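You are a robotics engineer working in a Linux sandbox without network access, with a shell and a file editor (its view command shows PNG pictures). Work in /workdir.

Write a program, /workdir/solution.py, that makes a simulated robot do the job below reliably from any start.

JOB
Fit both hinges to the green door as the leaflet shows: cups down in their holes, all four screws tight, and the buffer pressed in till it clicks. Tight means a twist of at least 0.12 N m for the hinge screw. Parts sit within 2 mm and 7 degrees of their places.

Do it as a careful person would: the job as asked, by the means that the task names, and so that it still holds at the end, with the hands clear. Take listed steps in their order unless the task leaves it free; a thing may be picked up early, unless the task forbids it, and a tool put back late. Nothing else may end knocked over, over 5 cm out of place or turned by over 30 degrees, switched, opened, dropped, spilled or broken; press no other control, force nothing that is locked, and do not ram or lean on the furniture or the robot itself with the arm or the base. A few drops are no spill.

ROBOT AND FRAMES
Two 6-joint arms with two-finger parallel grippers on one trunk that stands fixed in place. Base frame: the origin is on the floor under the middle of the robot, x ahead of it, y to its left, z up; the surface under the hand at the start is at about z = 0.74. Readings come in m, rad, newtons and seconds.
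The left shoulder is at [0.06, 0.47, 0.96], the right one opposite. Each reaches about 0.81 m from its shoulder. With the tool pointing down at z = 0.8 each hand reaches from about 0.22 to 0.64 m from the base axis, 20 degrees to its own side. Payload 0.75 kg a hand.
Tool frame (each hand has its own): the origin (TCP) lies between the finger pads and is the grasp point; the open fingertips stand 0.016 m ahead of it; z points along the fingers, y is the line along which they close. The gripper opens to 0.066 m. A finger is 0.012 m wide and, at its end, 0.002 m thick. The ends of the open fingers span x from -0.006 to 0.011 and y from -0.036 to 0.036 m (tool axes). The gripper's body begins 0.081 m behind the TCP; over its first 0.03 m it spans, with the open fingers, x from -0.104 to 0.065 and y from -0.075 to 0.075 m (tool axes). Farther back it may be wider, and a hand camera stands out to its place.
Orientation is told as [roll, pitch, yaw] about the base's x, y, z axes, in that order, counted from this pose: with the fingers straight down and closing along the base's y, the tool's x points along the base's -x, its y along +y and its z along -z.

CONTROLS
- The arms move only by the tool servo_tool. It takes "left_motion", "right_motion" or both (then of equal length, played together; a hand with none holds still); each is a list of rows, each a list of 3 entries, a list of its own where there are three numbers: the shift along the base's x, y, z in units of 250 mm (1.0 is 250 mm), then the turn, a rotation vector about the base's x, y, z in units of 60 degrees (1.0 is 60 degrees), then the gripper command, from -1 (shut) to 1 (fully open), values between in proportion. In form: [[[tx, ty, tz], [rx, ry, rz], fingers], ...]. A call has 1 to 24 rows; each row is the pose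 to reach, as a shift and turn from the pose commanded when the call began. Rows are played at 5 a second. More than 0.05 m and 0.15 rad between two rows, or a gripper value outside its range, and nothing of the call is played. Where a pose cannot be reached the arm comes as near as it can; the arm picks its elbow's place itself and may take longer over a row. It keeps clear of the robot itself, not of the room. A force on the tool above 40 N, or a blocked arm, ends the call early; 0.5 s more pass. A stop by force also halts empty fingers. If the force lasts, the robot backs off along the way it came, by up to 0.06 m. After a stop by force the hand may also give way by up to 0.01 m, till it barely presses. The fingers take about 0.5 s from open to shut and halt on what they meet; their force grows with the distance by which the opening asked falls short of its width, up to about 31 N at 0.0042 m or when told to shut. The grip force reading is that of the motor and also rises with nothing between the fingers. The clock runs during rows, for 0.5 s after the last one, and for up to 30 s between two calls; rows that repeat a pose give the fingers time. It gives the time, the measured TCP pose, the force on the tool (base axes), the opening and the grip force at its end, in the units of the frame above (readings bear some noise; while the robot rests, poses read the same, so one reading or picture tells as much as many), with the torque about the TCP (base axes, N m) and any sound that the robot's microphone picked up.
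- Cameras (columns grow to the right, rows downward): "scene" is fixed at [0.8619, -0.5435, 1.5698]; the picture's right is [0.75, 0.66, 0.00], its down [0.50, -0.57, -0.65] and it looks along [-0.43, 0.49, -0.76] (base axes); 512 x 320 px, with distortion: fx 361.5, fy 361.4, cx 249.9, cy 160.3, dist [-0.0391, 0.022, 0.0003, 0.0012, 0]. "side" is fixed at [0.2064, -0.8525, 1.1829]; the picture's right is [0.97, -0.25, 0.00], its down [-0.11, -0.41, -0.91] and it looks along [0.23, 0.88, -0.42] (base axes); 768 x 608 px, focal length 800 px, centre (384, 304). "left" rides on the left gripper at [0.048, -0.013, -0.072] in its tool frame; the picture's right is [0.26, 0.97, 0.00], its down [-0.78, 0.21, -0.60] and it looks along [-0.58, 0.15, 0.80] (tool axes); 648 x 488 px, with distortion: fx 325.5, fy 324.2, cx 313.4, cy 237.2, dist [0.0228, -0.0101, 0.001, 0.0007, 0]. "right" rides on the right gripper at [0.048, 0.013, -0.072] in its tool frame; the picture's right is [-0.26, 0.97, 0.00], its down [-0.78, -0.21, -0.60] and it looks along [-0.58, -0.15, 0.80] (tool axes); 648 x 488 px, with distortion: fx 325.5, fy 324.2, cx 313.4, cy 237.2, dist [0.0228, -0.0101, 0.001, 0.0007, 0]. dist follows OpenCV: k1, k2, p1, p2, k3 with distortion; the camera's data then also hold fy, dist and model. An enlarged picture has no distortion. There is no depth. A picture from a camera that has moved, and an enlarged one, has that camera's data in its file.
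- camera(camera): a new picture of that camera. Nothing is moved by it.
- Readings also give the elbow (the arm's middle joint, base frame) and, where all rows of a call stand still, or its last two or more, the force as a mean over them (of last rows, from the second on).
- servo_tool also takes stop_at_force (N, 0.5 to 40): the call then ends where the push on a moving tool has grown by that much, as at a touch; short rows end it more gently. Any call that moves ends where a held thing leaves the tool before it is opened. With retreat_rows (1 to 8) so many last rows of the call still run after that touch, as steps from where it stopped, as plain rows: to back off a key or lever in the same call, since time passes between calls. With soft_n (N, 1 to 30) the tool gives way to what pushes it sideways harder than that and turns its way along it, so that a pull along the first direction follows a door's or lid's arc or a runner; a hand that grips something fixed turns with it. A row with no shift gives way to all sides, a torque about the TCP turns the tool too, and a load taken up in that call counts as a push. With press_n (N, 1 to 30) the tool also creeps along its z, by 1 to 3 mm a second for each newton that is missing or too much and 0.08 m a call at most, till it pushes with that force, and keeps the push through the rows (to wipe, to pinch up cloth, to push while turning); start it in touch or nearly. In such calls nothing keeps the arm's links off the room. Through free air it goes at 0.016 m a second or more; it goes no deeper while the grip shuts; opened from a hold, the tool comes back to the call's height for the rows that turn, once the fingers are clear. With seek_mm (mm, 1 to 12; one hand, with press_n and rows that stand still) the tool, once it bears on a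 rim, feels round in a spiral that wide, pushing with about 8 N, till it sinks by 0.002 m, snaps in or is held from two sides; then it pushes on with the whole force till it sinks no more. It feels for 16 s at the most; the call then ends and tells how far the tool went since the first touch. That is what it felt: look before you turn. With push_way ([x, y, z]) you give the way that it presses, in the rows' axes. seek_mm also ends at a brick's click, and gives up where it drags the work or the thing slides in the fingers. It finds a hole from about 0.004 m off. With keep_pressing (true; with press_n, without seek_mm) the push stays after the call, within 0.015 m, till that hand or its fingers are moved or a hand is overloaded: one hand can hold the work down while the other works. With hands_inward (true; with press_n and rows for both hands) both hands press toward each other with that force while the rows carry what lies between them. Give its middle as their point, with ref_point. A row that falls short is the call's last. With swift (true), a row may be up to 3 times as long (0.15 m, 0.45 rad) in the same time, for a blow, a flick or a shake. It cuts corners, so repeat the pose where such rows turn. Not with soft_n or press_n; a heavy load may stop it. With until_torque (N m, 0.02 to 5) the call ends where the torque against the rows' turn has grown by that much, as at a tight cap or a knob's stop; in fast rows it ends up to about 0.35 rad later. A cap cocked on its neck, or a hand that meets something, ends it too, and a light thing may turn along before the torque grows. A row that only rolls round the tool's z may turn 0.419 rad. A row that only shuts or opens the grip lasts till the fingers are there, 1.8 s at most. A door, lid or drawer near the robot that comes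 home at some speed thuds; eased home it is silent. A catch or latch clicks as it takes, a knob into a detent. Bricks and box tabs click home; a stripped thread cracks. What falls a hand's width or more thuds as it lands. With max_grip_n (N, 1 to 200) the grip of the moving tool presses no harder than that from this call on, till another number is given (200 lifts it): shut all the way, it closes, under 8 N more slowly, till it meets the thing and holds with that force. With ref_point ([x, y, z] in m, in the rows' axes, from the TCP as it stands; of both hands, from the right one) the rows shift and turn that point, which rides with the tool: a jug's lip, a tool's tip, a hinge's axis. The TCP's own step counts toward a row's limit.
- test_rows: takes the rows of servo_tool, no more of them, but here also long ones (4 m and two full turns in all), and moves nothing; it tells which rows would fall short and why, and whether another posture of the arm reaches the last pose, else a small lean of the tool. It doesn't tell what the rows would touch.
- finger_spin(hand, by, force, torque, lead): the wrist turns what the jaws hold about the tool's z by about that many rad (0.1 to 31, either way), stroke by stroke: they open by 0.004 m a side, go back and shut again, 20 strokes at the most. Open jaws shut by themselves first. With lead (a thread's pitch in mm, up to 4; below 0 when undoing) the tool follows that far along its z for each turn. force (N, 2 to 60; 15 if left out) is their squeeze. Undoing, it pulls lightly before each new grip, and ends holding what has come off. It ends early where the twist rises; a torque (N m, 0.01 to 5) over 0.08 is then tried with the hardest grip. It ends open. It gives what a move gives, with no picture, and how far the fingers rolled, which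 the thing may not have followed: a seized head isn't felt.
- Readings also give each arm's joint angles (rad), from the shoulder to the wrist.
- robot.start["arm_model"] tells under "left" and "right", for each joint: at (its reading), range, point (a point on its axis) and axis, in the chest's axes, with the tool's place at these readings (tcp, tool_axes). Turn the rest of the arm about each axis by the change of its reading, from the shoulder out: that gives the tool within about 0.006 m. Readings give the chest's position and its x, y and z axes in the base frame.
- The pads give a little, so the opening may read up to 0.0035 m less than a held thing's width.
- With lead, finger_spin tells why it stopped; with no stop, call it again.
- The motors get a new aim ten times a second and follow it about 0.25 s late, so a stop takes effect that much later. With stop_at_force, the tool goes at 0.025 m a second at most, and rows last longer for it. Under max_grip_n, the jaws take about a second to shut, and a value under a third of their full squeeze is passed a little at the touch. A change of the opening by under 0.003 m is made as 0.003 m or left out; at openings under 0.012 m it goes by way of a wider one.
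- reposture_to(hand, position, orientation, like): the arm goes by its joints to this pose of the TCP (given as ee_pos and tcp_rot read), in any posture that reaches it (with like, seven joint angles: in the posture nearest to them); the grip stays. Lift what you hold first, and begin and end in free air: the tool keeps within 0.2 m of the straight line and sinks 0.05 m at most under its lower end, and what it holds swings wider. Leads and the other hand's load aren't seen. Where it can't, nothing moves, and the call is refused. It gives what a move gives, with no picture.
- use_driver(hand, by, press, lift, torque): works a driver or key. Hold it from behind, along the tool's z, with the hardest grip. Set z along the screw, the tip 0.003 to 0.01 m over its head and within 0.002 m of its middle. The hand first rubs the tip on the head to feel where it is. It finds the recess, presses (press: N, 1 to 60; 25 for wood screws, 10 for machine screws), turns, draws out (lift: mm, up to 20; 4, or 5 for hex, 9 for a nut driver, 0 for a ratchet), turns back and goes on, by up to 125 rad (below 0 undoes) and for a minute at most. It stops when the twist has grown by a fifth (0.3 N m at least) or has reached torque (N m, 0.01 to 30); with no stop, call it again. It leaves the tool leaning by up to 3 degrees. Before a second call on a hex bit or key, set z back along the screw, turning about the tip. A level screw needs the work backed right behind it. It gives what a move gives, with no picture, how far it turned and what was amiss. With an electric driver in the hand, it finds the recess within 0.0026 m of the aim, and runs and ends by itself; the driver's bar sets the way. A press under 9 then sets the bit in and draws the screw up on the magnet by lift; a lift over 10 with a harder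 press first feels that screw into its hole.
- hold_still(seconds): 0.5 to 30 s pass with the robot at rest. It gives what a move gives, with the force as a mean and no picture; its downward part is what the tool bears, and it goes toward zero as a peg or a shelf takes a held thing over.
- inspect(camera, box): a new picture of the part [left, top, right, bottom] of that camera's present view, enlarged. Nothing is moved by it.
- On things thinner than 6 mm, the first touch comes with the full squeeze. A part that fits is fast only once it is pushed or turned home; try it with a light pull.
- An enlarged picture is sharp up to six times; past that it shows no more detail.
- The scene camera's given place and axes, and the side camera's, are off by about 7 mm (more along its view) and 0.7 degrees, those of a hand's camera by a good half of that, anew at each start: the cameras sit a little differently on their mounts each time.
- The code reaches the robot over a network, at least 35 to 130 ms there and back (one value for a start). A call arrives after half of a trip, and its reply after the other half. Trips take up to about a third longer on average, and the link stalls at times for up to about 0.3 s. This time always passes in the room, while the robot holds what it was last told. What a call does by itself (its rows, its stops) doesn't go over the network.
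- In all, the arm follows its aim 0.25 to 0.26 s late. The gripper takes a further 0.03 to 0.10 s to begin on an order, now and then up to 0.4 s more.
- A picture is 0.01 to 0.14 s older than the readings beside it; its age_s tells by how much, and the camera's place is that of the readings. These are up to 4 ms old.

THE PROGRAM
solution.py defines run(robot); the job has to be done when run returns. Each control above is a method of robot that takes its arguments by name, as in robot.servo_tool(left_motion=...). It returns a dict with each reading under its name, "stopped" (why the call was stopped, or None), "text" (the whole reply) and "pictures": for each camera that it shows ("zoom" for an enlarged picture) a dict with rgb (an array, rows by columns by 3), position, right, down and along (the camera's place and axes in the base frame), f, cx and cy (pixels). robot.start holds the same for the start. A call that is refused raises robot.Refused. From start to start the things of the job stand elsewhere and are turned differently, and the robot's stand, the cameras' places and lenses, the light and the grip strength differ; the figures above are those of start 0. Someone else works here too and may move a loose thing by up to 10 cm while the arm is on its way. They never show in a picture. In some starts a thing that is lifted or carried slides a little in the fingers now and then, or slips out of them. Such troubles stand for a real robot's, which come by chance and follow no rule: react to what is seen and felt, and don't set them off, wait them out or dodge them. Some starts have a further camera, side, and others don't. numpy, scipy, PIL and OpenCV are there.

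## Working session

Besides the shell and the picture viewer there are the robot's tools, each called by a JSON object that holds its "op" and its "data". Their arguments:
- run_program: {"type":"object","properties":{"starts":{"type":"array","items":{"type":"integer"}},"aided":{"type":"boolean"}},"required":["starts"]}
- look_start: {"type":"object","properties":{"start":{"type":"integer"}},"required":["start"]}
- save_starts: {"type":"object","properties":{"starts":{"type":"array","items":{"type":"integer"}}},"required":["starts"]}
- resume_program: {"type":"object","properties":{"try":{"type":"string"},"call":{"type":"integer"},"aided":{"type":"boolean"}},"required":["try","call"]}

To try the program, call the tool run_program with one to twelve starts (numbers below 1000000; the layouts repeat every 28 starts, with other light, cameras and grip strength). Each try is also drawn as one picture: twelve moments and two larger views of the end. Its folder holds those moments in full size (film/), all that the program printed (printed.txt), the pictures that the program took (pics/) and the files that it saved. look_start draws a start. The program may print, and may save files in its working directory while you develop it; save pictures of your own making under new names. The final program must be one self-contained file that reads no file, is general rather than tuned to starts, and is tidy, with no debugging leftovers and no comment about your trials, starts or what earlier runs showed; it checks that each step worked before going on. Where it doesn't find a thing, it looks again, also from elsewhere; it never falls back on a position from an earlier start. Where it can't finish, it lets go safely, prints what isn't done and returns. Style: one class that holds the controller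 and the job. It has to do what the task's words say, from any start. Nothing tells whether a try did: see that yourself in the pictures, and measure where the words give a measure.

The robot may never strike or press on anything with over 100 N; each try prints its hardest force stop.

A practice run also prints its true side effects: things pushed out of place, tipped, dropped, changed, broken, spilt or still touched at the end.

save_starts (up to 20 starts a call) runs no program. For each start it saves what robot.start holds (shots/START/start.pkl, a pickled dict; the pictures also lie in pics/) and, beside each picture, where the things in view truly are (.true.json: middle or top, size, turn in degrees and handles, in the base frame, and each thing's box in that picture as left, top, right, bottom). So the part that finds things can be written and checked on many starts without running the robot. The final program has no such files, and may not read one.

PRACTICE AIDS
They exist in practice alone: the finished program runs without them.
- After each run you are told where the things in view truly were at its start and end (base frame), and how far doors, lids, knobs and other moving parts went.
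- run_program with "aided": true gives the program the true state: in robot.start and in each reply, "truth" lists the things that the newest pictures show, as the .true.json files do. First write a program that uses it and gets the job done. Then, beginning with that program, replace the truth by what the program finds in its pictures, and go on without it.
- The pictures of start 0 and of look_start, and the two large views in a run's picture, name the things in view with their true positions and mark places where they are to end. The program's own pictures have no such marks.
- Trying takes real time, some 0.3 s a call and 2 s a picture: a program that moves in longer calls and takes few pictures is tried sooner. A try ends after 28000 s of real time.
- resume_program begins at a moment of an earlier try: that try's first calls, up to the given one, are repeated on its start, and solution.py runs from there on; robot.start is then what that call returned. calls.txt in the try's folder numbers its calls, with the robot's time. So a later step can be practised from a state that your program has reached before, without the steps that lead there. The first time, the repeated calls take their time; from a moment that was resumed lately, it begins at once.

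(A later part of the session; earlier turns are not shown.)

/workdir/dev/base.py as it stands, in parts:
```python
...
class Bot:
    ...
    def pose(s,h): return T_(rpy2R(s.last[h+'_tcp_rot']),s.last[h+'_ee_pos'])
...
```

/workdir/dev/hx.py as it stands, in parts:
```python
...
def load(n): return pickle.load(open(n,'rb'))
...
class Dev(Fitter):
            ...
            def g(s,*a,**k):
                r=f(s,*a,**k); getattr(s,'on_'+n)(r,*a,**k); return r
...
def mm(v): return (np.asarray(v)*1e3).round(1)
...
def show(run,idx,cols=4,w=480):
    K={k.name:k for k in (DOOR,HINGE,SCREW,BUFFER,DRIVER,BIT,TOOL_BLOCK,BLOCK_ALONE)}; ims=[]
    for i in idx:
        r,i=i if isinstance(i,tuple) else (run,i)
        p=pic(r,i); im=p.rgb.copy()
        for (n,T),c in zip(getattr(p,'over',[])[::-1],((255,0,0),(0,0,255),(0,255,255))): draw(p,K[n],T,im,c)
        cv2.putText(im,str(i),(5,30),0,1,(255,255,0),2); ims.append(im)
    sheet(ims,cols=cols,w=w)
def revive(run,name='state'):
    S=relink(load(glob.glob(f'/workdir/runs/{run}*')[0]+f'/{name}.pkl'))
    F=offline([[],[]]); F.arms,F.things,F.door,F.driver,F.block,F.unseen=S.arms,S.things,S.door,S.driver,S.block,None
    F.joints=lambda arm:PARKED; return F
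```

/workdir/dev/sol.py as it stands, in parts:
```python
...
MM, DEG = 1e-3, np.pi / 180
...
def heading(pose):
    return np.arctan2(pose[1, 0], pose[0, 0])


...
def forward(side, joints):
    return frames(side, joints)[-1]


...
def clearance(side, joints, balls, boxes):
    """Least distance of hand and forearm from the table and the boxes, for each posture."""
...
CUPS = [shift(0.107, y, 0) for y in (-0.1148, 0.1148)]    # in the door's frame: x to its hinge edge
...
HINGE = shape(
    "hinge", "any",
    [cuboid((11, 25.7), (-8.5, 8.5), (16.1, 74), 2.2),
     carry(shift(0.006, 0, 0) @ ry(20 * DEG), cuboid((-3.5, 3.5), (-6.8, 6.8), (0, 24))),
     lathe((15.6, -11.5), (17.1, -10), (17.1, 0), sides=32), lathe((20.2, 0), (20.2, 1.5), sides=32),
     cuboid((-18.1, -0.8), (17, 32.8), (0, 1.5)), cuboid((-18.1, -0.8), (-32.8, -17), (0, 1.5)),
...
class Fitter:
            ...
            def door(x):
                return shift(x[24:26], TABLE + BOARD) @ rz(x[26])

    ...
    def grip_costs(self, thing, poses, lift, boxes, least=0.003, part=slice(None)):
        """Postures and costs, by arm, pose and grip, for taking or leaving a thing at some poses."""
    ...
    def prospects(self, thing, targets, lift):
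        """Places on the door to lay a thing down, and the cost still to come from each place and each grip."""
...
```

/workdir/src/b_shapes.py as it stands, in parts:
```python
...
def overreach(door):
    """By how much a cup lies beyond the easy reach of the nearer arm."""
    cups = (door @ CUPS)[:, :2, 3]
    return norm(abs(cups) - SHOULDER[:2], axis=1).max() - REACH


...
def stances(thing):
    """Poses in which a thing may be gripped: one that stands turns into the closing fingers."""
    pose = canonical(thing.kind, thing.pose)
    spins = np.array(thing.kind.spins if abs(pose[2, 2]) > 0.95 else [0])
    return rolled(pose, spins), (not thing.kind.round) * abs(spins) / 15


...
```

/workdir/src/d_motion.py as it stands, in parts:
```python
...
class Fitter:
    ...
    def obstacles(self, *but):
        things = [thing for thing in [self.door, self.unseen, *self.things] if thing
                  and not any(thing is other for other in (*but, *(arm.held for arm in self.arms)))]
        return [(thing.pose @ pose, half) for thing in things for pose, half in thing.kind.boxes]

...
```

View /workdir/tmp/a.png

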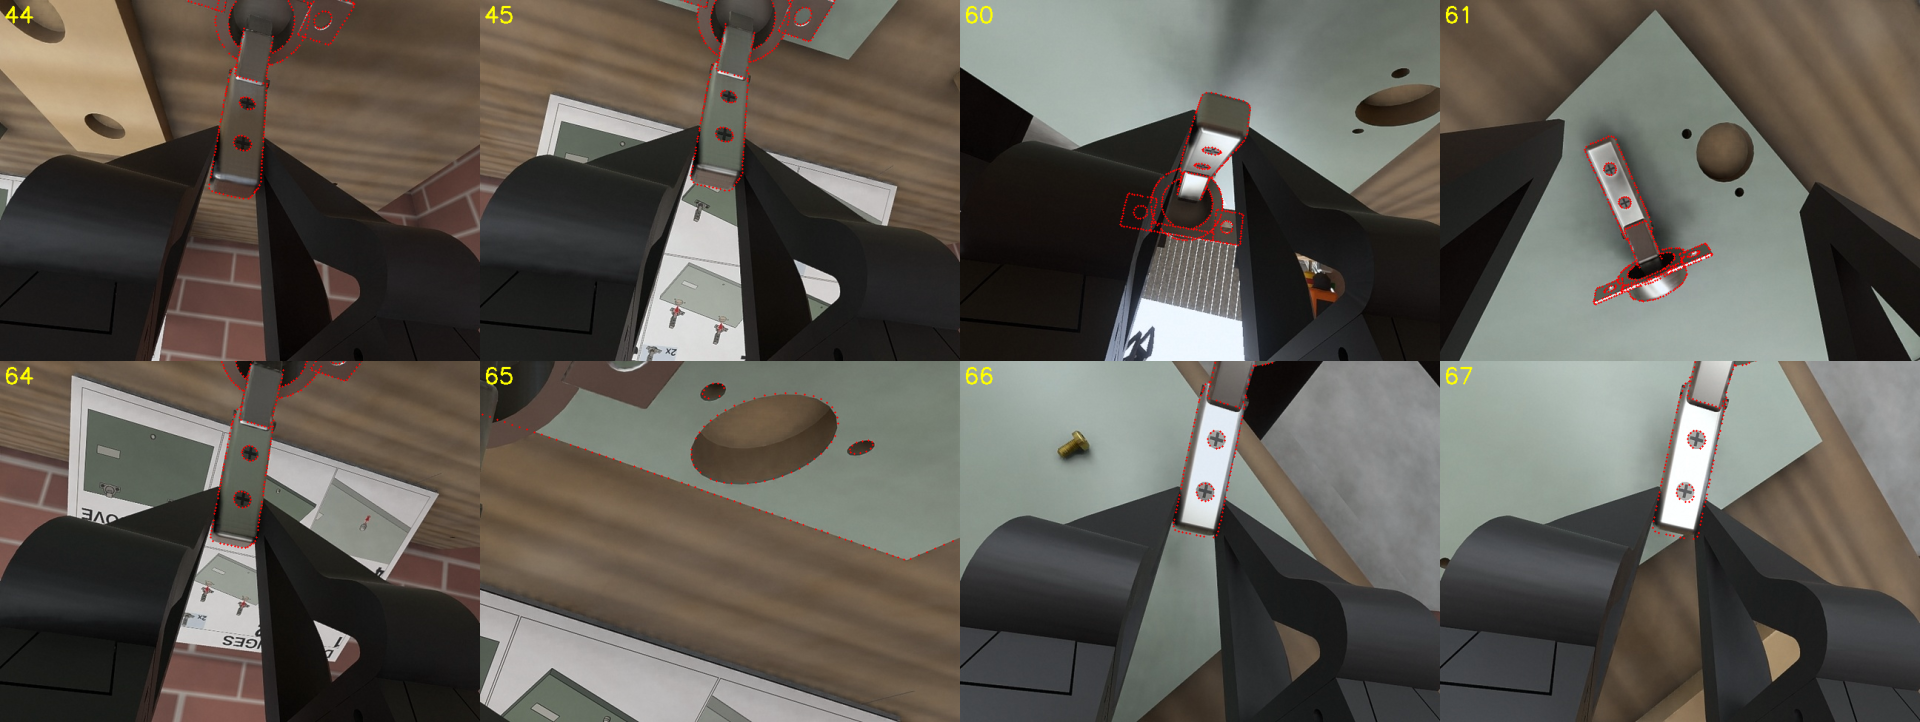

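```bash
cd /workdir; python3 - <<'E'
import sys; sys.path.insert(0,"/workdir/dev")
from hx import *
for f in glob.glob('runs/049*/stop*'):
    s=load(f); print(f,len(s.path),s.side); print([l for l in s.text.split('\n') if not l.startswith(('right','left','chest'))]); print(s.q0,s.q1,s.path[-1]); print(mm(clearance(s.side,np.vstack([s.q0,s.q1,s.path]),s.balls,s.boxes)))
    print(mm(forward(s.side,np.vstack([s.q0,s.q1,s.path[-1:]]))[:,:3,3]).tolist(), 'steps',mm(norm(np.diff(forward(s.side,s.path)[:,:3,3],axis=0),axis=1)).round())
E
awk '$1>=108' runs/049_start53/log.txt | grep -v ' dab' | tr -s ' ' | cut -c1-200
```

```text
runs/049_start30/stop267.pkl 30 1
['t: 642.7', 'stopped in row 5 (left hand): the held thing left the tool; the commanded pose is now the measured one']
[ 0.28  0.83  1.27  0.64  1.23 -1.98] [ 0.31  0.74  1.21  0.44  1.05 -1.87] [ 0.64  0.66  1.6  -1.52  0.49 -1.24]
[ 27.   62.6  34.9  42.3  53.3  69.6  96.2 130.7 130.7 130.7 115.7 103.9  93.6  84.9  77.5  71.6  66.9  63.4  60.9  59.4  58.7  58.7  59.2  59.5  59.5  54.6  50.   45.2  40.   34.3  28.   23.5]
[[513.4, 224.5, 803.5], [569.2, 226.5, 848.8], [594.4, 190.5, 853.9]] steps [15. 20. 25. 36. 44.  0.  0. 12.  9.  8.  7.  6.  4.  3.  2.  1.  1.  2.  3.  4.  2.  0.  8.  8.  9. 10. 11. 12.  8.]
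runs/049_start30/stop217.pkl 11 1
['t: 498.6', 'stopped in row 12 (left hand): the held thing left the tool; the commanded pose is now the measured one']
[ 0.54  0.76  1.12 -0.28  0.89  0.65] [ 0.55  0.55  1.48 -0.33  0.73  0.72] [ 0.54  0.56  1.49 -0.33  0.73  0.73]
[ 24.9  33.   41.4  54.4  76.7 104.5 107.5 107.5  76.8  56.1  41.8  30.5  24.9]
[[606.0, 192.3, 864.0], [554.9, 217.3, 872.6], [554.0, 222.3, 864.0]] steps [14. 25. 32.  4.  0. 35. 24. 17. 13.  7.]
runs/049_start53/stop148.pkl 36 -1
['t: 361.9', 'stopped in row 6 (right hand): the held thing left the tool; the commanded pose is now the measured one']
[ 0.44  0.69  1.42  0.83  1.27 -2.01] [ 0.46  0.58  1.31  0.67  1.15 -1.57] [ 0.55  0.81  1.18 -0.66  0.54  0.93]
[ 24.4  86.6  35.7  49.1  63.3  78.5  94.8 112.  132.3 151.5 171.7 192.8 197.7 197.7 185.2 174.7 164.8 155.4 146.6 138.2 130.2 122.7 115.5 108.8 102.3  96.2  90.3  84.7  79.3  75.3  75.3  66.7  58.9
  51.2  43.6  36.   28.5  23.5]
[[434.7, -138.4, 861.0], [486.4, -134.4, 921.6], [652.4, -181.1, 859.4]] steps [17. 18. 18. 19. 20. 23. 21. 22. 22.  5.  0. 16. 14. 14. 13. 12. 12. 12. 11. 10. 10.  9.  9.  8.  8.  7.  5.  0.  9.  8.  8.  8.  8.  8.  5.]
108 door True 0.96 [518.4 -79.3] 5.06 pic 26
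108 door True 0.95 [519.8 -78.2] 5.15 pic 26
108 STEP fit hinge 1 fit_hinge t=285 real=218
108 grip hinge left rough z [-0.97 0. -0.26] x [ 0.3 0. -1. ] q [ 0.3 0.8 1.7 -0.3 -0.7 0.2]
113 refine hinge True 0.84 pic 27
118 shut w 17.0
120 hold True 0.67 w 17.0 [ 0.6 2.7 -0.5] [-2. -0.3 0.8] pic 28
123 hold True 0.54 w 17.0 [ 0.3 5.8 -0.5] [-3.9 -0.5 2.1] pic 29
130 refine hinge True 0.55 pic 30
130 set down
130 grip hinge right fine z [ 0.71 0. -0.71] x [-0.7 0. -0.7] q [ 0.4 0.6 1.5 0.8 1.3 -2. ]
137 refine hinge True 0.86 pic 31
145 shut w 17.0
147 hold True 0.83 w 17.0 [-0.3 -0.9 -0.1] [-0.1 -0.4 0.1] pic 32
148 FAIL the hinge left the fingers
149 STEP fit hinge 1 fit_hinge t=363 real=287
151 take_aim False
153 examine hinge [ 491. -152. 775.] False 0.31
155 examine hinge [ 450. -100. 775.] True 0.63
157 examine hinge [438. -73. 781.] True 0.58
157 grip hinge right rough z [ 0.94 -0.34 0. ] x [-0.3 -0.9 0. ] q [ 0.8 0.5 1.7 -0.3 0.7 -2.4]
160 refine hinge True 0.75 pic 37
166 shut w 12.2
168 hold True 0.62 w 12.2 [ 0.1 -3.4 -1.2] [-1. -0.6 -0.6] pic 38
171 hold True 0.72 w 12.2 [ 0.8 -5.3 -0.9] [-1. -0.8 -0.5] pic 39
178 refine hinge True 0.67 pic 40
178 set down
178 grip hinge right fine z [ 0.71 0. -0.71] x [-0.7 0. -0.7] q [0.2 1. 1. 0.6 1.7 0.8]
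182 refine hinge True 0.61 pic 41
187 shut w 17.0
189 hold True 0.83 w 17.0 [-0.3 -0.4 0.2] [ 0.7 -0.3 0.4] pic 42
192 hold True 0.88 w 17.0 [-0.5 -0. 0.1] [ 0.8 -0.4 0.3] pic 43
194 door True 0.83 [521. -77.3] 4.91 pic 44
207 door True 1.00 [518.4 -77. ] 5.17 pic 45
207 seated True 0.64 [ 0.2 -0.4 0. ] [ 1. -1.2 -1.3] [([0.627, 0.333, 0.783], 21.0, 0), ([0.641, -0.179, 0.789], -85.0, 0), ([0.52, -0.075, 0.749], -85.0, 0)]
207 STEP fit hinge 2 fit_hinge t=477 real=401
207 FAIL no grip brings the hinge to its place
208 STEP fit hinge 2 fit_hinge t=481 real=406
212 examine hinge [629. 328. 757.] True 0.71
212 FAIL no grip brings the hinge to its place
213 STEP fit hinge 2 fit_hinge t=499 real=423
215 examine hinge [629. 328. 757.] True 0.71
215 FAIL no grip brings the hinge to its place
216 STEP fit hinge 2 park t=509 real=437
217 STEP fit hinge 2 park t=513 real=440
END ['fit hinge 2', 'set screw 3', 'set screw 4', 'set screw 1', 'set screw 2', 'tighten screw 1', 'tighten screw 2', 'tighten screw 3', 'tighten screw 4', 'set the buffer', 'press the buffer in', 'sh
```

```bash
cd /workdir; cat > tmp/t2.py <<'E'
import sys; sys.path.insert(0,'/workdir/dev')
from hx import *
F=revive('049_start53')
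print(mm(overreach(F.door.pose)))
for t in F.things: print(t.kind.name,mm(t.pose[:3,3]),'%.0f'%(heading(t.pose)/DEG),t.pose[2,:3].round(2),t.seat is not None)
h=[t for t in F.things if t.kind is HINGE and t.seat is None][0]
tg=[F.door.pose@CUPS[1]]
d=F.grip_costs(h,np.array(tg),HINGE.lift,F.obstacles(h))[1].min(1); print([(a,k,round(d[a,k],1)) for a in (0,1) for k,g in enumerate(HINGE.grips) if g.fine and np.isfinite(d[a,k])])
pl,fp,fg=F.prospects(h,tg,HINGE.lift); print(len(pl),np.isfinite(fp).sum(),fp.min(),np.isfinite(fg).sum(1))
poses,extra=stances(h)
for least in (.003,0,-.003):
    c=F.grip_costs(h,poses,HINGE.lift,F.obstacles(h),least)[1]; print(least,np.isfinite(c).sum((1,2)),np.isfinite(c+fg[:,None]).sum((1,2)))
E
python3 tmp/t2.py
```

```text
14.1
leaflet [785.5  18.6 740. ] 5 [-0.  0.  1.] False
hinge block [564.1 206.3 740. ] -0 [-0.  0.  1.] False
screw block [ 493.8 -404.   740. ] -0 [-0. -0.  1.] False
tool block [ 758.1 -367.6  744.8] -10 [0. 0. 1.] False
driver [ 759.4 -366.5  743. ] -9 [0.01 0.01 1.  ] False
hinge [630.1 325.2 751.6] 111 [0. 0. 1.] False
hinge [ 636.5 -182.7  757.9] 5 [0. 0. 1.] True
screw [ 576.7 -424.5  740.3] 11 [-0.97 -0.    0.22] False
screw [ 606.3 -468.8  739.4] -148 [-0.97  0.01  0.23] False
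screw [ 633.2 -366.7  742.5] 32 [-0.97  0.    0.23] False
screw [ 539.5 -537.1  742.5] -86 [-0.97 -0.    0.23] False
buffer [ 389.8 -338.4  748.1] 10 [-1. -0.  0.] False
[]
506 0 inf [0 0]
0.003 [186   0] [0 0]
0 [191   0] [0 0]
-0.003 [191   0] [0 0]
```

```bash
cd /workdir; awk '$1>=467' runs/049_start36/log.txt | grep -v ' dab' | tr -s ' ' | cut -c1-170; grep ' door True' runs/049_start36/log.txt | head -4
```

```text
467 door True 0.67 [530.2 -27.9] 3.40 hinge -0.4 [3.0, 3.0] pic 94
467 stands True 0.69 [0.3 1.4] [ 0.1 0.3 -0.7] ([0.644, -0.162, 0.766], 0) pic 94
467 STEP set screw 2 stand t=992 real=873
467 grip screw right fine z [ 0.84 0. -0.54] x [-0.5 0. -0.8] q [ 0.3 0.7 1.5 -0.3 1.2 -0.7]
470 refine screw True 0.80 pic 95
474 shut w 9.6
476 hold True 0.60 w 9.6 [ 0.9 -0.5 -1.6] [ 0.1 -0.1 -0.2] pic 96
479 hold True 0.49 w 9.6 [ 1.2 -0.3 -2.1] [-0.1 -0.1 0. ] pic 97
481 door True 0.62 [529.1 -27.3] 3.46 hinge -0.1 [3.0, 3.0] pic 98
485 hold True 0.48 w 9.6 [ 1.6 1. -2.9] [-0. -0.3 -0.1] pic 99
485 door True 0.64 [529.1 -28.5] 3.80 hinge -0.7 [3.0, 3.0] pic 99
485 tip [-2.1 0.3 7. ] ([0.637, -0.113, 0.774], 1)
487 hold True 0.53 w 9.6 [ 1.9 1.1 -3.3] [-0.4 -0.6 1.2] pic 100
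487 door True 0.64 [527.8 -28.8] 4.09 hinge -0.6 [3.0, 3.0] pic 100
487 tip [2.6 1.1 1.1] ([0.639, -0.112, 0.769], 1)
489 hold True 0.50 w 9.6 [ 2.5 -9. -3.1] [-0.1 -0.7 1.2] pic 101
489 door True 0.64 [527.5 -29.3] 4.26 hinge -0.3 [3.0, 3.0] pic 101
489 tip [2.7 1.1 1.1] ([0.637, -0.112, 0.769], 1)
494 hold True 0.54 w 9.6 [ 1.5 2.7 -2.5] [-0.5 -0.6 1.2] pic 102
494 door True 0.61 [529.3 -28.6] 3.85 hinge 0.4 [4.0, 3.0] pic 102
494 tip [-4.1 -0.2 7.8] ([0.635, -0.114, 0.775], 8)
496 hold True 0.55 w 9.6 [ 2. 0.8 -2.5] [-1.7 -0.8 2.6] pic 103
496 door True 0.64 [528.1 -29. ] 4.20 hinge -0.8 [2.0, 3.0] pic 103
496 tip [2.9 0.1 1.8] ([0.638, -0.113, 0.769], 3)
498 hold True 0.49 w 9.6 [ 1.5 2.1 -1.7] [-0.4 -0.7 1.2] pic 104
498 door True 0.63 [527.1 -29.2] 4.39 hinge -1.3 [2.0, 3.0] pic 104
498 tip [-1.5 0.8 1. ] ([0.635, -0.112, 0.769], 2)
500 hold True 0.54 w 9.6 [ 1.2 3.2 -1.2] [-0.6 -0.7 1.2] pic 105
500 door True 0.66 [526.3 -29.6] 4.66 hinge -1.3 [2.0, 3.0] pic 105
500 tip [0.4 0.7 1.3] ([0.637, -0.112, 0.769], 3)
501 bear 6 sank -0.3 [ 0.7 -1.8 1.7] F [2.1, 0.5, 2.3] 0.07
502 hold True 0.49 w 9.6 [ 1.4 3.5 -1.6] [-0.3 -0.7 1. ] pic 106
502 door True 0.68 [525.3 -30.3] 4.97 hinge -1.8 [2.0, 3.0] pic 106
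502 tip [ 0.8 -0.8 1.1] ([0.637, -0.114, 0.769], 3)
504 hold True 0.53 w 9.6 [ 1.5 3.7 -1.9] [-0.4 -0.6 1. ] pic 107
504 door True 0.74 [524.7 -30.7] 5.21 hinge -2.2 [2.0, 3.0] pic 107
504 tip [0.3 0.2 1.2] ([0.636, -0.113, 0.769], 4)
505 bear 6 sank 0.0 [0.9 0.3 1. ] F [3.9, 3.0, 2.9] -0.06
506 hold True 0.57 w 9.6 [ 1.4 3.6 -1.7] [-0.4 -0.7 1. ] pic 108
506 door True 0.71 [523.5 -30.1] 5.21 hinge -2.2 [1.0, 3.0] pic 108
506 tip [1.8 0.1 0.9] ([0.636, -0.112, 0.769], 4)
508 hold True 0.56 w 9.6 [ 1.5 3.7 -1.8] [-0.4 -0.7 1.1] pic 109
508 door True 0.64 [521.8 -27.1] 4.47 hinge -2.8 [0.0, 3.0] pic 109
508 tip [ 2.2 -0.7 0.2] ([0.634, -0.111, 0.769], 4)
510 hold True 0.56 w 9.6 [ 1.4 3.9 -1.7] [-0.5 -0.6 1.1] pic 110
510 door True 0.72 [522.5 -28.5] 4.77 hinge -3.6 [0.0, 3.0] pic 110
510 tip [-3.3 0.9 -1.1] ([0.629, -0.111, 0.767], 4)
514 door True 0.69 [526.5 -30.3] 4.78 hinge -2.9 [0.0, 3.0] pic 111
514 stands False 0.21 [-1.2 -1.6] [ 0. 0. -9.5] ([0.63, -0.11, 0.766], 0) pic 111
514 STEP see whether a screw is in its hole look_again t=1079 real=1010
517 door True 0.62 [531. -30.5] 4.27 hinge -2.5 [0.0, 3.0] pic 112
517 stands True 0.79 [ 3.9 -6. ] [-0.6 -0.6 -8.7] ([0.63, -0.11, 0.766], 0) pic 112
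517 STEP tighten screw 1 drive t=1086 real=1017
517 grip driver right fine z [ 1. 0. -0.09] x [0.1 0. 1. ] q [ 0.4 0.9 1.4 0.9 -0.8 2.5]
520 refine driver True 0.63 pic 113
525 shut w 41.5
527 hold True 0.71 w 41.5 [ 0.5 0.3 -0. ] [-1.5 0.1 0.9] pic 114
529 hold True 0.81 w 41.5 [0.3 0.6 0. ] [-2. 0.1 1.1] pic 115
533 aim True bit 0.82 screw 0.79 [ 3. -0. 17.3] pic 116
535 aim True bit 0.80 screw 0.66 [-1.4 0.3 9. ] pic 117
537 bear 14 sank 0.7 [ 1.1 -0.1 -2. ] F [3.1, 0.6, 3.6] 0.05
538 bear 18 sank 1.2 [ 0.6 -0.1 -3.3] F [2.9, 2.0, 4.0] -0.01
539 bear 22 sank 1.9 [-0. -0.2 -5.2] F [3.8, 2.3, 6.8] 0.02
540 bear 26 sank 3.2 [-0.8 0. -8.4] F [4.0, 2.1, 9.0] 0.06
541 bear 30 sank 4.8 [ -1.1 -0.2 -13.1] F [3.7, 2.0, 11.1] 0.03
542 bear 30 sank 1.8 [ -0.9 0. -15. ] F [0.0, 0.3, 15.5] 0.5 heard: click
543 bear 0 sank -0.7 [-1.1 -0.4 -3.5] F [-0.6, -1.3, -1.2] 0.4
544 pull -20 [ 10.1 8.9 29.3 24.8 -49.8 3.6] F [1.6, 1.6, -5.4] [0.0, 0.05, 0.07]
545 STEP tighten screw 2 drive t=1136 real=1085
547 hold True 0.81 w 41.5 [0.3 1.7 0. ] [-1.6 0.1 0.9] pic 118
551 aim True bit 0.79 screw 0.88 [ 4.2 -8. 17.1] pic 119
554 aim True bit 0.81 screw 0.80 [-1. 0.7 10.6] pic 120
559 bear 14 sank 4.1 [-2.6 -3.5 -5.3] F [0.6, 0.7, 2.4] 0.01
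560 bear 18 sank 4.1 [-5.2 -2.3 -9.4] F [-1.6, 0.3, 6.7] 0.03
561 bear 22 sank 0.3 [-5.5 1.9 -9.6] F [-2.3, -0.2, 11.3] 0.03
562 bear 26 sank 0.1 [-5.3 4.1 -9.7] F [-1.6, 0.1, 13.5] -0.01
563 bear 30 sank 0.1 [-5.1 5.1 -9.8] F [-0.8, 1.4, 17.3] -0.02
564 bear 0 sank -1.1 [-4.1 0.7 -6. ] F [-2.2, -1.6, -3.1] -0.01
565 pull -20 [ 7.3 7.8 26.4 23.5 -40.8 -1.5] F [1.8, 2.0, -5.2] [-0.03, 0.1, 0.02]
566 FAIL the screw has not gone down
567 STEP see whether a screw is in its hole look_again t=1174 real=1148
570 hold True 0.83 w 41.5 [0.4 1.6 0.1] [-2.1 0.1 0.8] pic 121
577 refine driver True 0.71 pic 122
577 set down
579 door True 0.66 [531.8 -27.7] 3.87 hinge -2.9 [1.0, 3.0] pic 123
579 stands False 0.00 [ 0. -0.] [ -0. -0. -11.] ([0.633, -0.097, 0.766], 180) pic 123
581 door True 0.69 [533.3 -26.4] 3.41 hinge -3.6 [1.0, 3.0] pic 124
581 stands False 0.00 [0. 0.] [ -0. 0. -11.] ([0.633, -0.097, 0.766], 180) pic 124
581 STEP set screw 2 stand t=1202 real=1181
584 examine screw [ 636. -111. 761.] True 0.78
584 grip screw right rough z [0.73 0.31 0.6 ] x [ 0.7 -0.2 -0.7] q [0.4 0.9 1.3 1.3 0.6 0.9]
587 refine screw True 0.65 pic 126
593 shut w 3.2
595 grip screw right rough z [0.73 0.31 0.6 ] x [ 0.7 -0.2 -0.7] q [0.4 0.9 1.3 1.3 0.5 0.9]
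597 refine screw True 0.66 pic 127
602 shut w 0.0
604 grip screw right rough z [0.73 0.31 0.6 ] x [ 0.7 -0.2 -0.7] q [0.4 0.9 1.4 1.5 0.4 0.8]
606 refine screw False 0.05 pic 128
610 examine screw [632. -94. 761.] False 0.23
612 examine screw [635. -60. 761.] True 0.61
614 examine screw [632. -64. 762.] True 0.61
614 grip screw right rough z [ 0.88 -0.25 0.4 ] x [ 0.5 0.3 -0.8] q [ 0.6 0.9 1.1 0.3 0.5 -0.4]
618 refine screw True 0.81 pic 133
623 shut w 3.2
625 grip screw right rough z [ 0.85 -0.45 0.27] x [ 0.5 0.5 -0.7] q [ 0.7 1. 1. -0.4 0.5 0.7]
627 refine screw True 0.63 pic 134
627 grip screw right rough z [ 0.88 -0.25 0.4 ] x [ 0.5 0.3 -0.8] q [ 0.7 1. 1. -0.4 0.5 0.6]
629 refine screw True 0.81 pic 135
634 shut w 0.0
636 grip screw right rough z [ 0.73 -0.31 0.6 ] x [ 0.7 0.2 -0.7] q [ 0.7 0.9 1.3 -1.5 0.3 1.7]
638 refine screw False 0.06 pic 136
643 examine screw [633. -57. 761.] False 0.12
645 examine screw [780. -45. 743.] True 0.82
645 FAIL no grip brings the screw to its place
646 STEP set screw 2 stand t=1332 real=1319
648 examine screw [782. -45. 743.] True 0.80
648 FAIL no grip brings the screw to its place
649 STEP set screw 2 stand t=1340 real=1325
651 examine screw [783. -45. 743.] True 0.80
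651 FAIL no grip brings the screw to its place
652 STEP set screw 2 stow_driver t=1344 real=1330
652 grip driver right fine z [ 1. 0. -0.09] x [0.1 0. 1. ] q [ 0.7 0.7 1.3 -0.1 1.2 1.9]
655 refine driver True 0.75 pic 142
659 shut w 41.5
661 hold True 0.81 w 41.5 [0.2 0.1 0.3] [-1.9 -0. -0.4] pic 143
664 hold True 0.78 w 41.5 [0.1 0.4 0.3] [-2. 0.1 -0.1] pic 144
674 refine driver True 0.59 pic 146
674 STEP set screw 2 park t=1383 real=1373
674 STEP set screw 2 park t=1383 real=1373
END ['set screw 2', 'tighten screw 2', 'tighten screw 3', 'tighten screw 4', 'set the buffer', 'press the buffer in', 'shift the door back'] 676 calls real 1379 1393.0
189 door True 0.97 [549.4  -5.2] 4.07 pic 39
189 door True 0.90 [550.   -5.7] 4.09 pic 39
216 door True 0.98 [534.5 -26.4] 3.59 pic 41
216 door True 0.91 [535.1 -26.5] 3.59 pic 41
```

```bash
cd /workdir; python3 - <<'E'
import sys; sys.path.insert(0,'/workdir/dev')
from hx import *
show('049_start36',[94,98,99,100,105,110],3,640)
E
```

```text
(no output)
```

View /workdir/tmp/a.png

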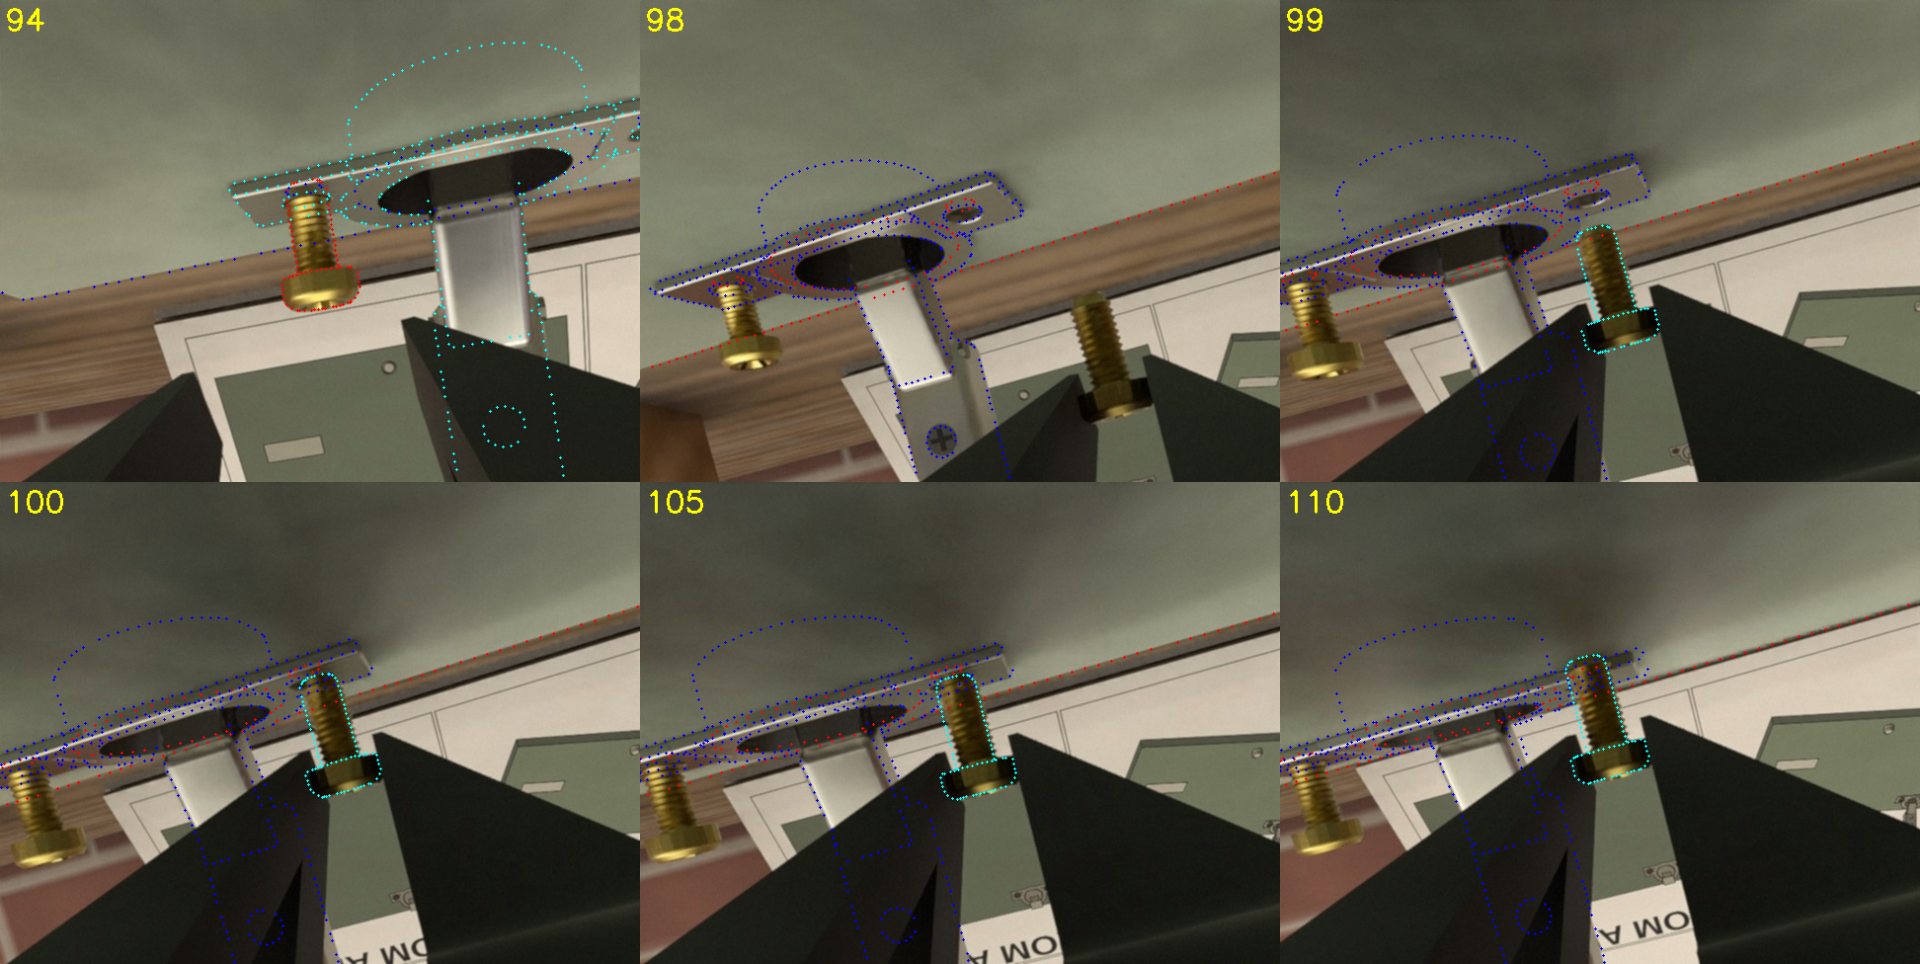

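```bash
cd /workdir; awk '$1>=481 && $1<=511' runs/049_start36/log.txt | grep ' dab' | tr -s ' ' | cut -c1-170 | tr '\n' '|'; echo; awk '$1>=438' runs/049_start48/log.txt | tr -s ' ' | cut -c1-170; grep -h 'grip screw.*fine' runs/04[469]*/log.txt | tr -s ' ' | sed 's/.*z \[ *\([-0-9.]*\) .*/\1/' | sort | uniq -c
```

```text
483 dab [ 0.7 -0.1 -0.5] deep 0 |484 dab [-0.4 -0.2 -0.6] deep 0 |486 dab [0.9 1. 1.6] deep 0.0015 |488 dab [0.8 0.6 1.2] deep 0.0015 |491 dab [-1.1 -0.9 -0.9] deep 0 |492 dab [-0.2 1.1 0.4] deep 0 |493 dab [ 0.4 -0.5 0.6] deep 0 |495 dab [0.9 0.3 1.1] deep 0.0015 |497 dab [0.6 0.6 1.7] deep 0.0015 |499 dab [-0.5 0.2 1.2] deep 0.0015 |503 dab [-0.1 -1. 1. ] deep 0.0015 |507 dab [ 0.1 -0.4 1.1] deep 0.0015 |509 dab [-1.2 -0.4 -1.2] deep 0.0015 |
438 refine driver True 0.57 pic 92
438 STEP set the buffer stand t=906 real=891
438 FAIL no grip brings the buffer to its place
439 STEP set the buffer stand t=910 real=894
441 examine buffer [ 518. -416. 744.] True 0.85
441 grip buffer right rough z [ 1. 0. -0.] x [ 0. -0. 1.] q [0.1 0.6 1.6 0. 1. 0.2]
445 refine buffer True 1.00 pic 94
447 dab [ 0.7 2. -1.4] deep 0 
448 dab [-2.2 -1.6 -0.4] deep 0 
449 dab [-0.2 0.8 1.5] deep 0.002 
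450 shut w 14.6
452 hold True 0.82 w 14.6 [ 0.1 -1. -0.1] [-0.3 0.1 0. ] pic 95
455 hold True 0.86 w 14.6 [ 0.2 -1.1 -0.2] [-0.4 0.1 0.1] pic 96
457 dab [-0. 0.2 -0.5] deep 0 
458 dab [ 0.2 -0.2 2.9] deep 0.003 
462 refine buffer True 0.85 pic 97
462 set down
462 grip buffer right fine z [ 0.71 0. -0.71] x [-0.7 0. -0.7] q [0.2 0.7 1.7 0.9 1.1 0.9]
467 refine buffer True 0.85 pic 98
469 dab [-0.3 1. -1.4] deep 0 
470 dab [ 0.3 -0.2 1.3] deep 0 
471 dab [ 0.3 0.1 -1.6] deep 0.002 
472 shut w 14.6
474 hold True 0.79 w 14.6 [ 0. 0. -0.2] [ 0.9 -0.1 -1.4] pic 99
477 hold True 0.69 w 14.6 [-0. -0.3 -0.3] [ 0.8 -0.1 -1.4] pic 100
478 door True 0.64 [ 464.1 -145.1] -0.15 pic 101
480 dab [ 1.4 0.8 -1.8] deep 0 
481 dab [-1.6 0.2 0.3] deep 0 
482 dab [ 0.1 -0.6 0.3] deep 0 
483 hold True 0.67 w 14.6 [-0.3 -0.5 -0.1] [ 0.8 -0.2 -1.4] pic 102
483 door True 0.97 [ 463.9 -144.8] -0.04 pic 102
483 tip [ 0.2 -0.3 7.5] ([0.364, -0.141, 0.776], 1)
484 dab [-0.2 0.5 -0.6] deep 0.0015 
485 hold True 0.74 w 14.6 [-0.5 -0.7 0.1] [ 0.8 -0.2 -1.4] pic 103
485 door False 0.00 [ 463.9 -144.8] -0.04 pic 103
485 door False 0.00 [ 463.9 -144.8] -0.04 pic 103
485 tip [-0.2 1.1 -1.1] ([0.364, -0.14, 0.767], 1)
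485 FAIL the hole is not where it was
486 STEP find the door find_door t=1001 real=977
490 door True 0.68 [ 460.9 -145.7] -0.15 pic 104
490 STEP set the buffer stand t=1012 real=989
494 hold True 0.62 w 14.6 [-0.3 -0.2 0.1] [ 0.9 -0.1 -1.5] pic 105
495 door True 0.93 [ 463.6 -143.3] 0.48 pic 106
497 dab [-0.1 0.1 -1.8] deep 0 
498 dab [0.3 0.7 0.2] deep 0 
499 hold True 0.75 w 14.6 [-0.1 -0.1 -0.1] [ 0.9 -0.1 -1.6] pic 107
499 door True 0.99 [ 463.9 -143.3] 0.56 pic 107
499 tip [0.1 1.2 6.9] ([0.364, -0.14, 0.775], 1)
500 dab [-0.2 -0.6 -1.4] deep 0.0015 
501 hold True 0.68 w 14.6 [-0.2 -0.3 -0.1] [ 0.9 -0.1 -1.5] pic 108
501 door False 0.00 [ 463.9 -143.3] 0.56 pic 108
501 door False 0.00 [ 463.9 -143.3] 0.56 pic 108
501 tip [-0.2 -0.1 -1.6] ([0.364, -0.141, 0.766], 1)
501 FAIL the hole is not where it was
502 STEP find the door find_door t=1036 real=1016
507 door True 0.86 [ 461. -146.1] -0.19 pic 109
507 STEP set the buffer park t=1051 real=1032
509 STEP set the buffer set_aside t=1060 real=1040
512 hold True 0.79 w 14.6 [-0.4 0.2 -0.1] [ 1. -0.1 -1.6] pic 110
514 dab [-0.2 1.1 -1.2] deep 0 
515 dab [ 0.3 0.7 -0.8] deep 0.003 
519 refine buffer True 0.79 pic 111
519 set down
519 STEP set the buffer park t=1075 real=1058
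END ['set the buffer', 'press the buffer in', 'shift the door back'] 522 calls real 1064 1083.9
     12 0.53
      6 0.6
      4 0.67
      3 0.73
      4 0.79
      2 0.84
      1 0.88
```

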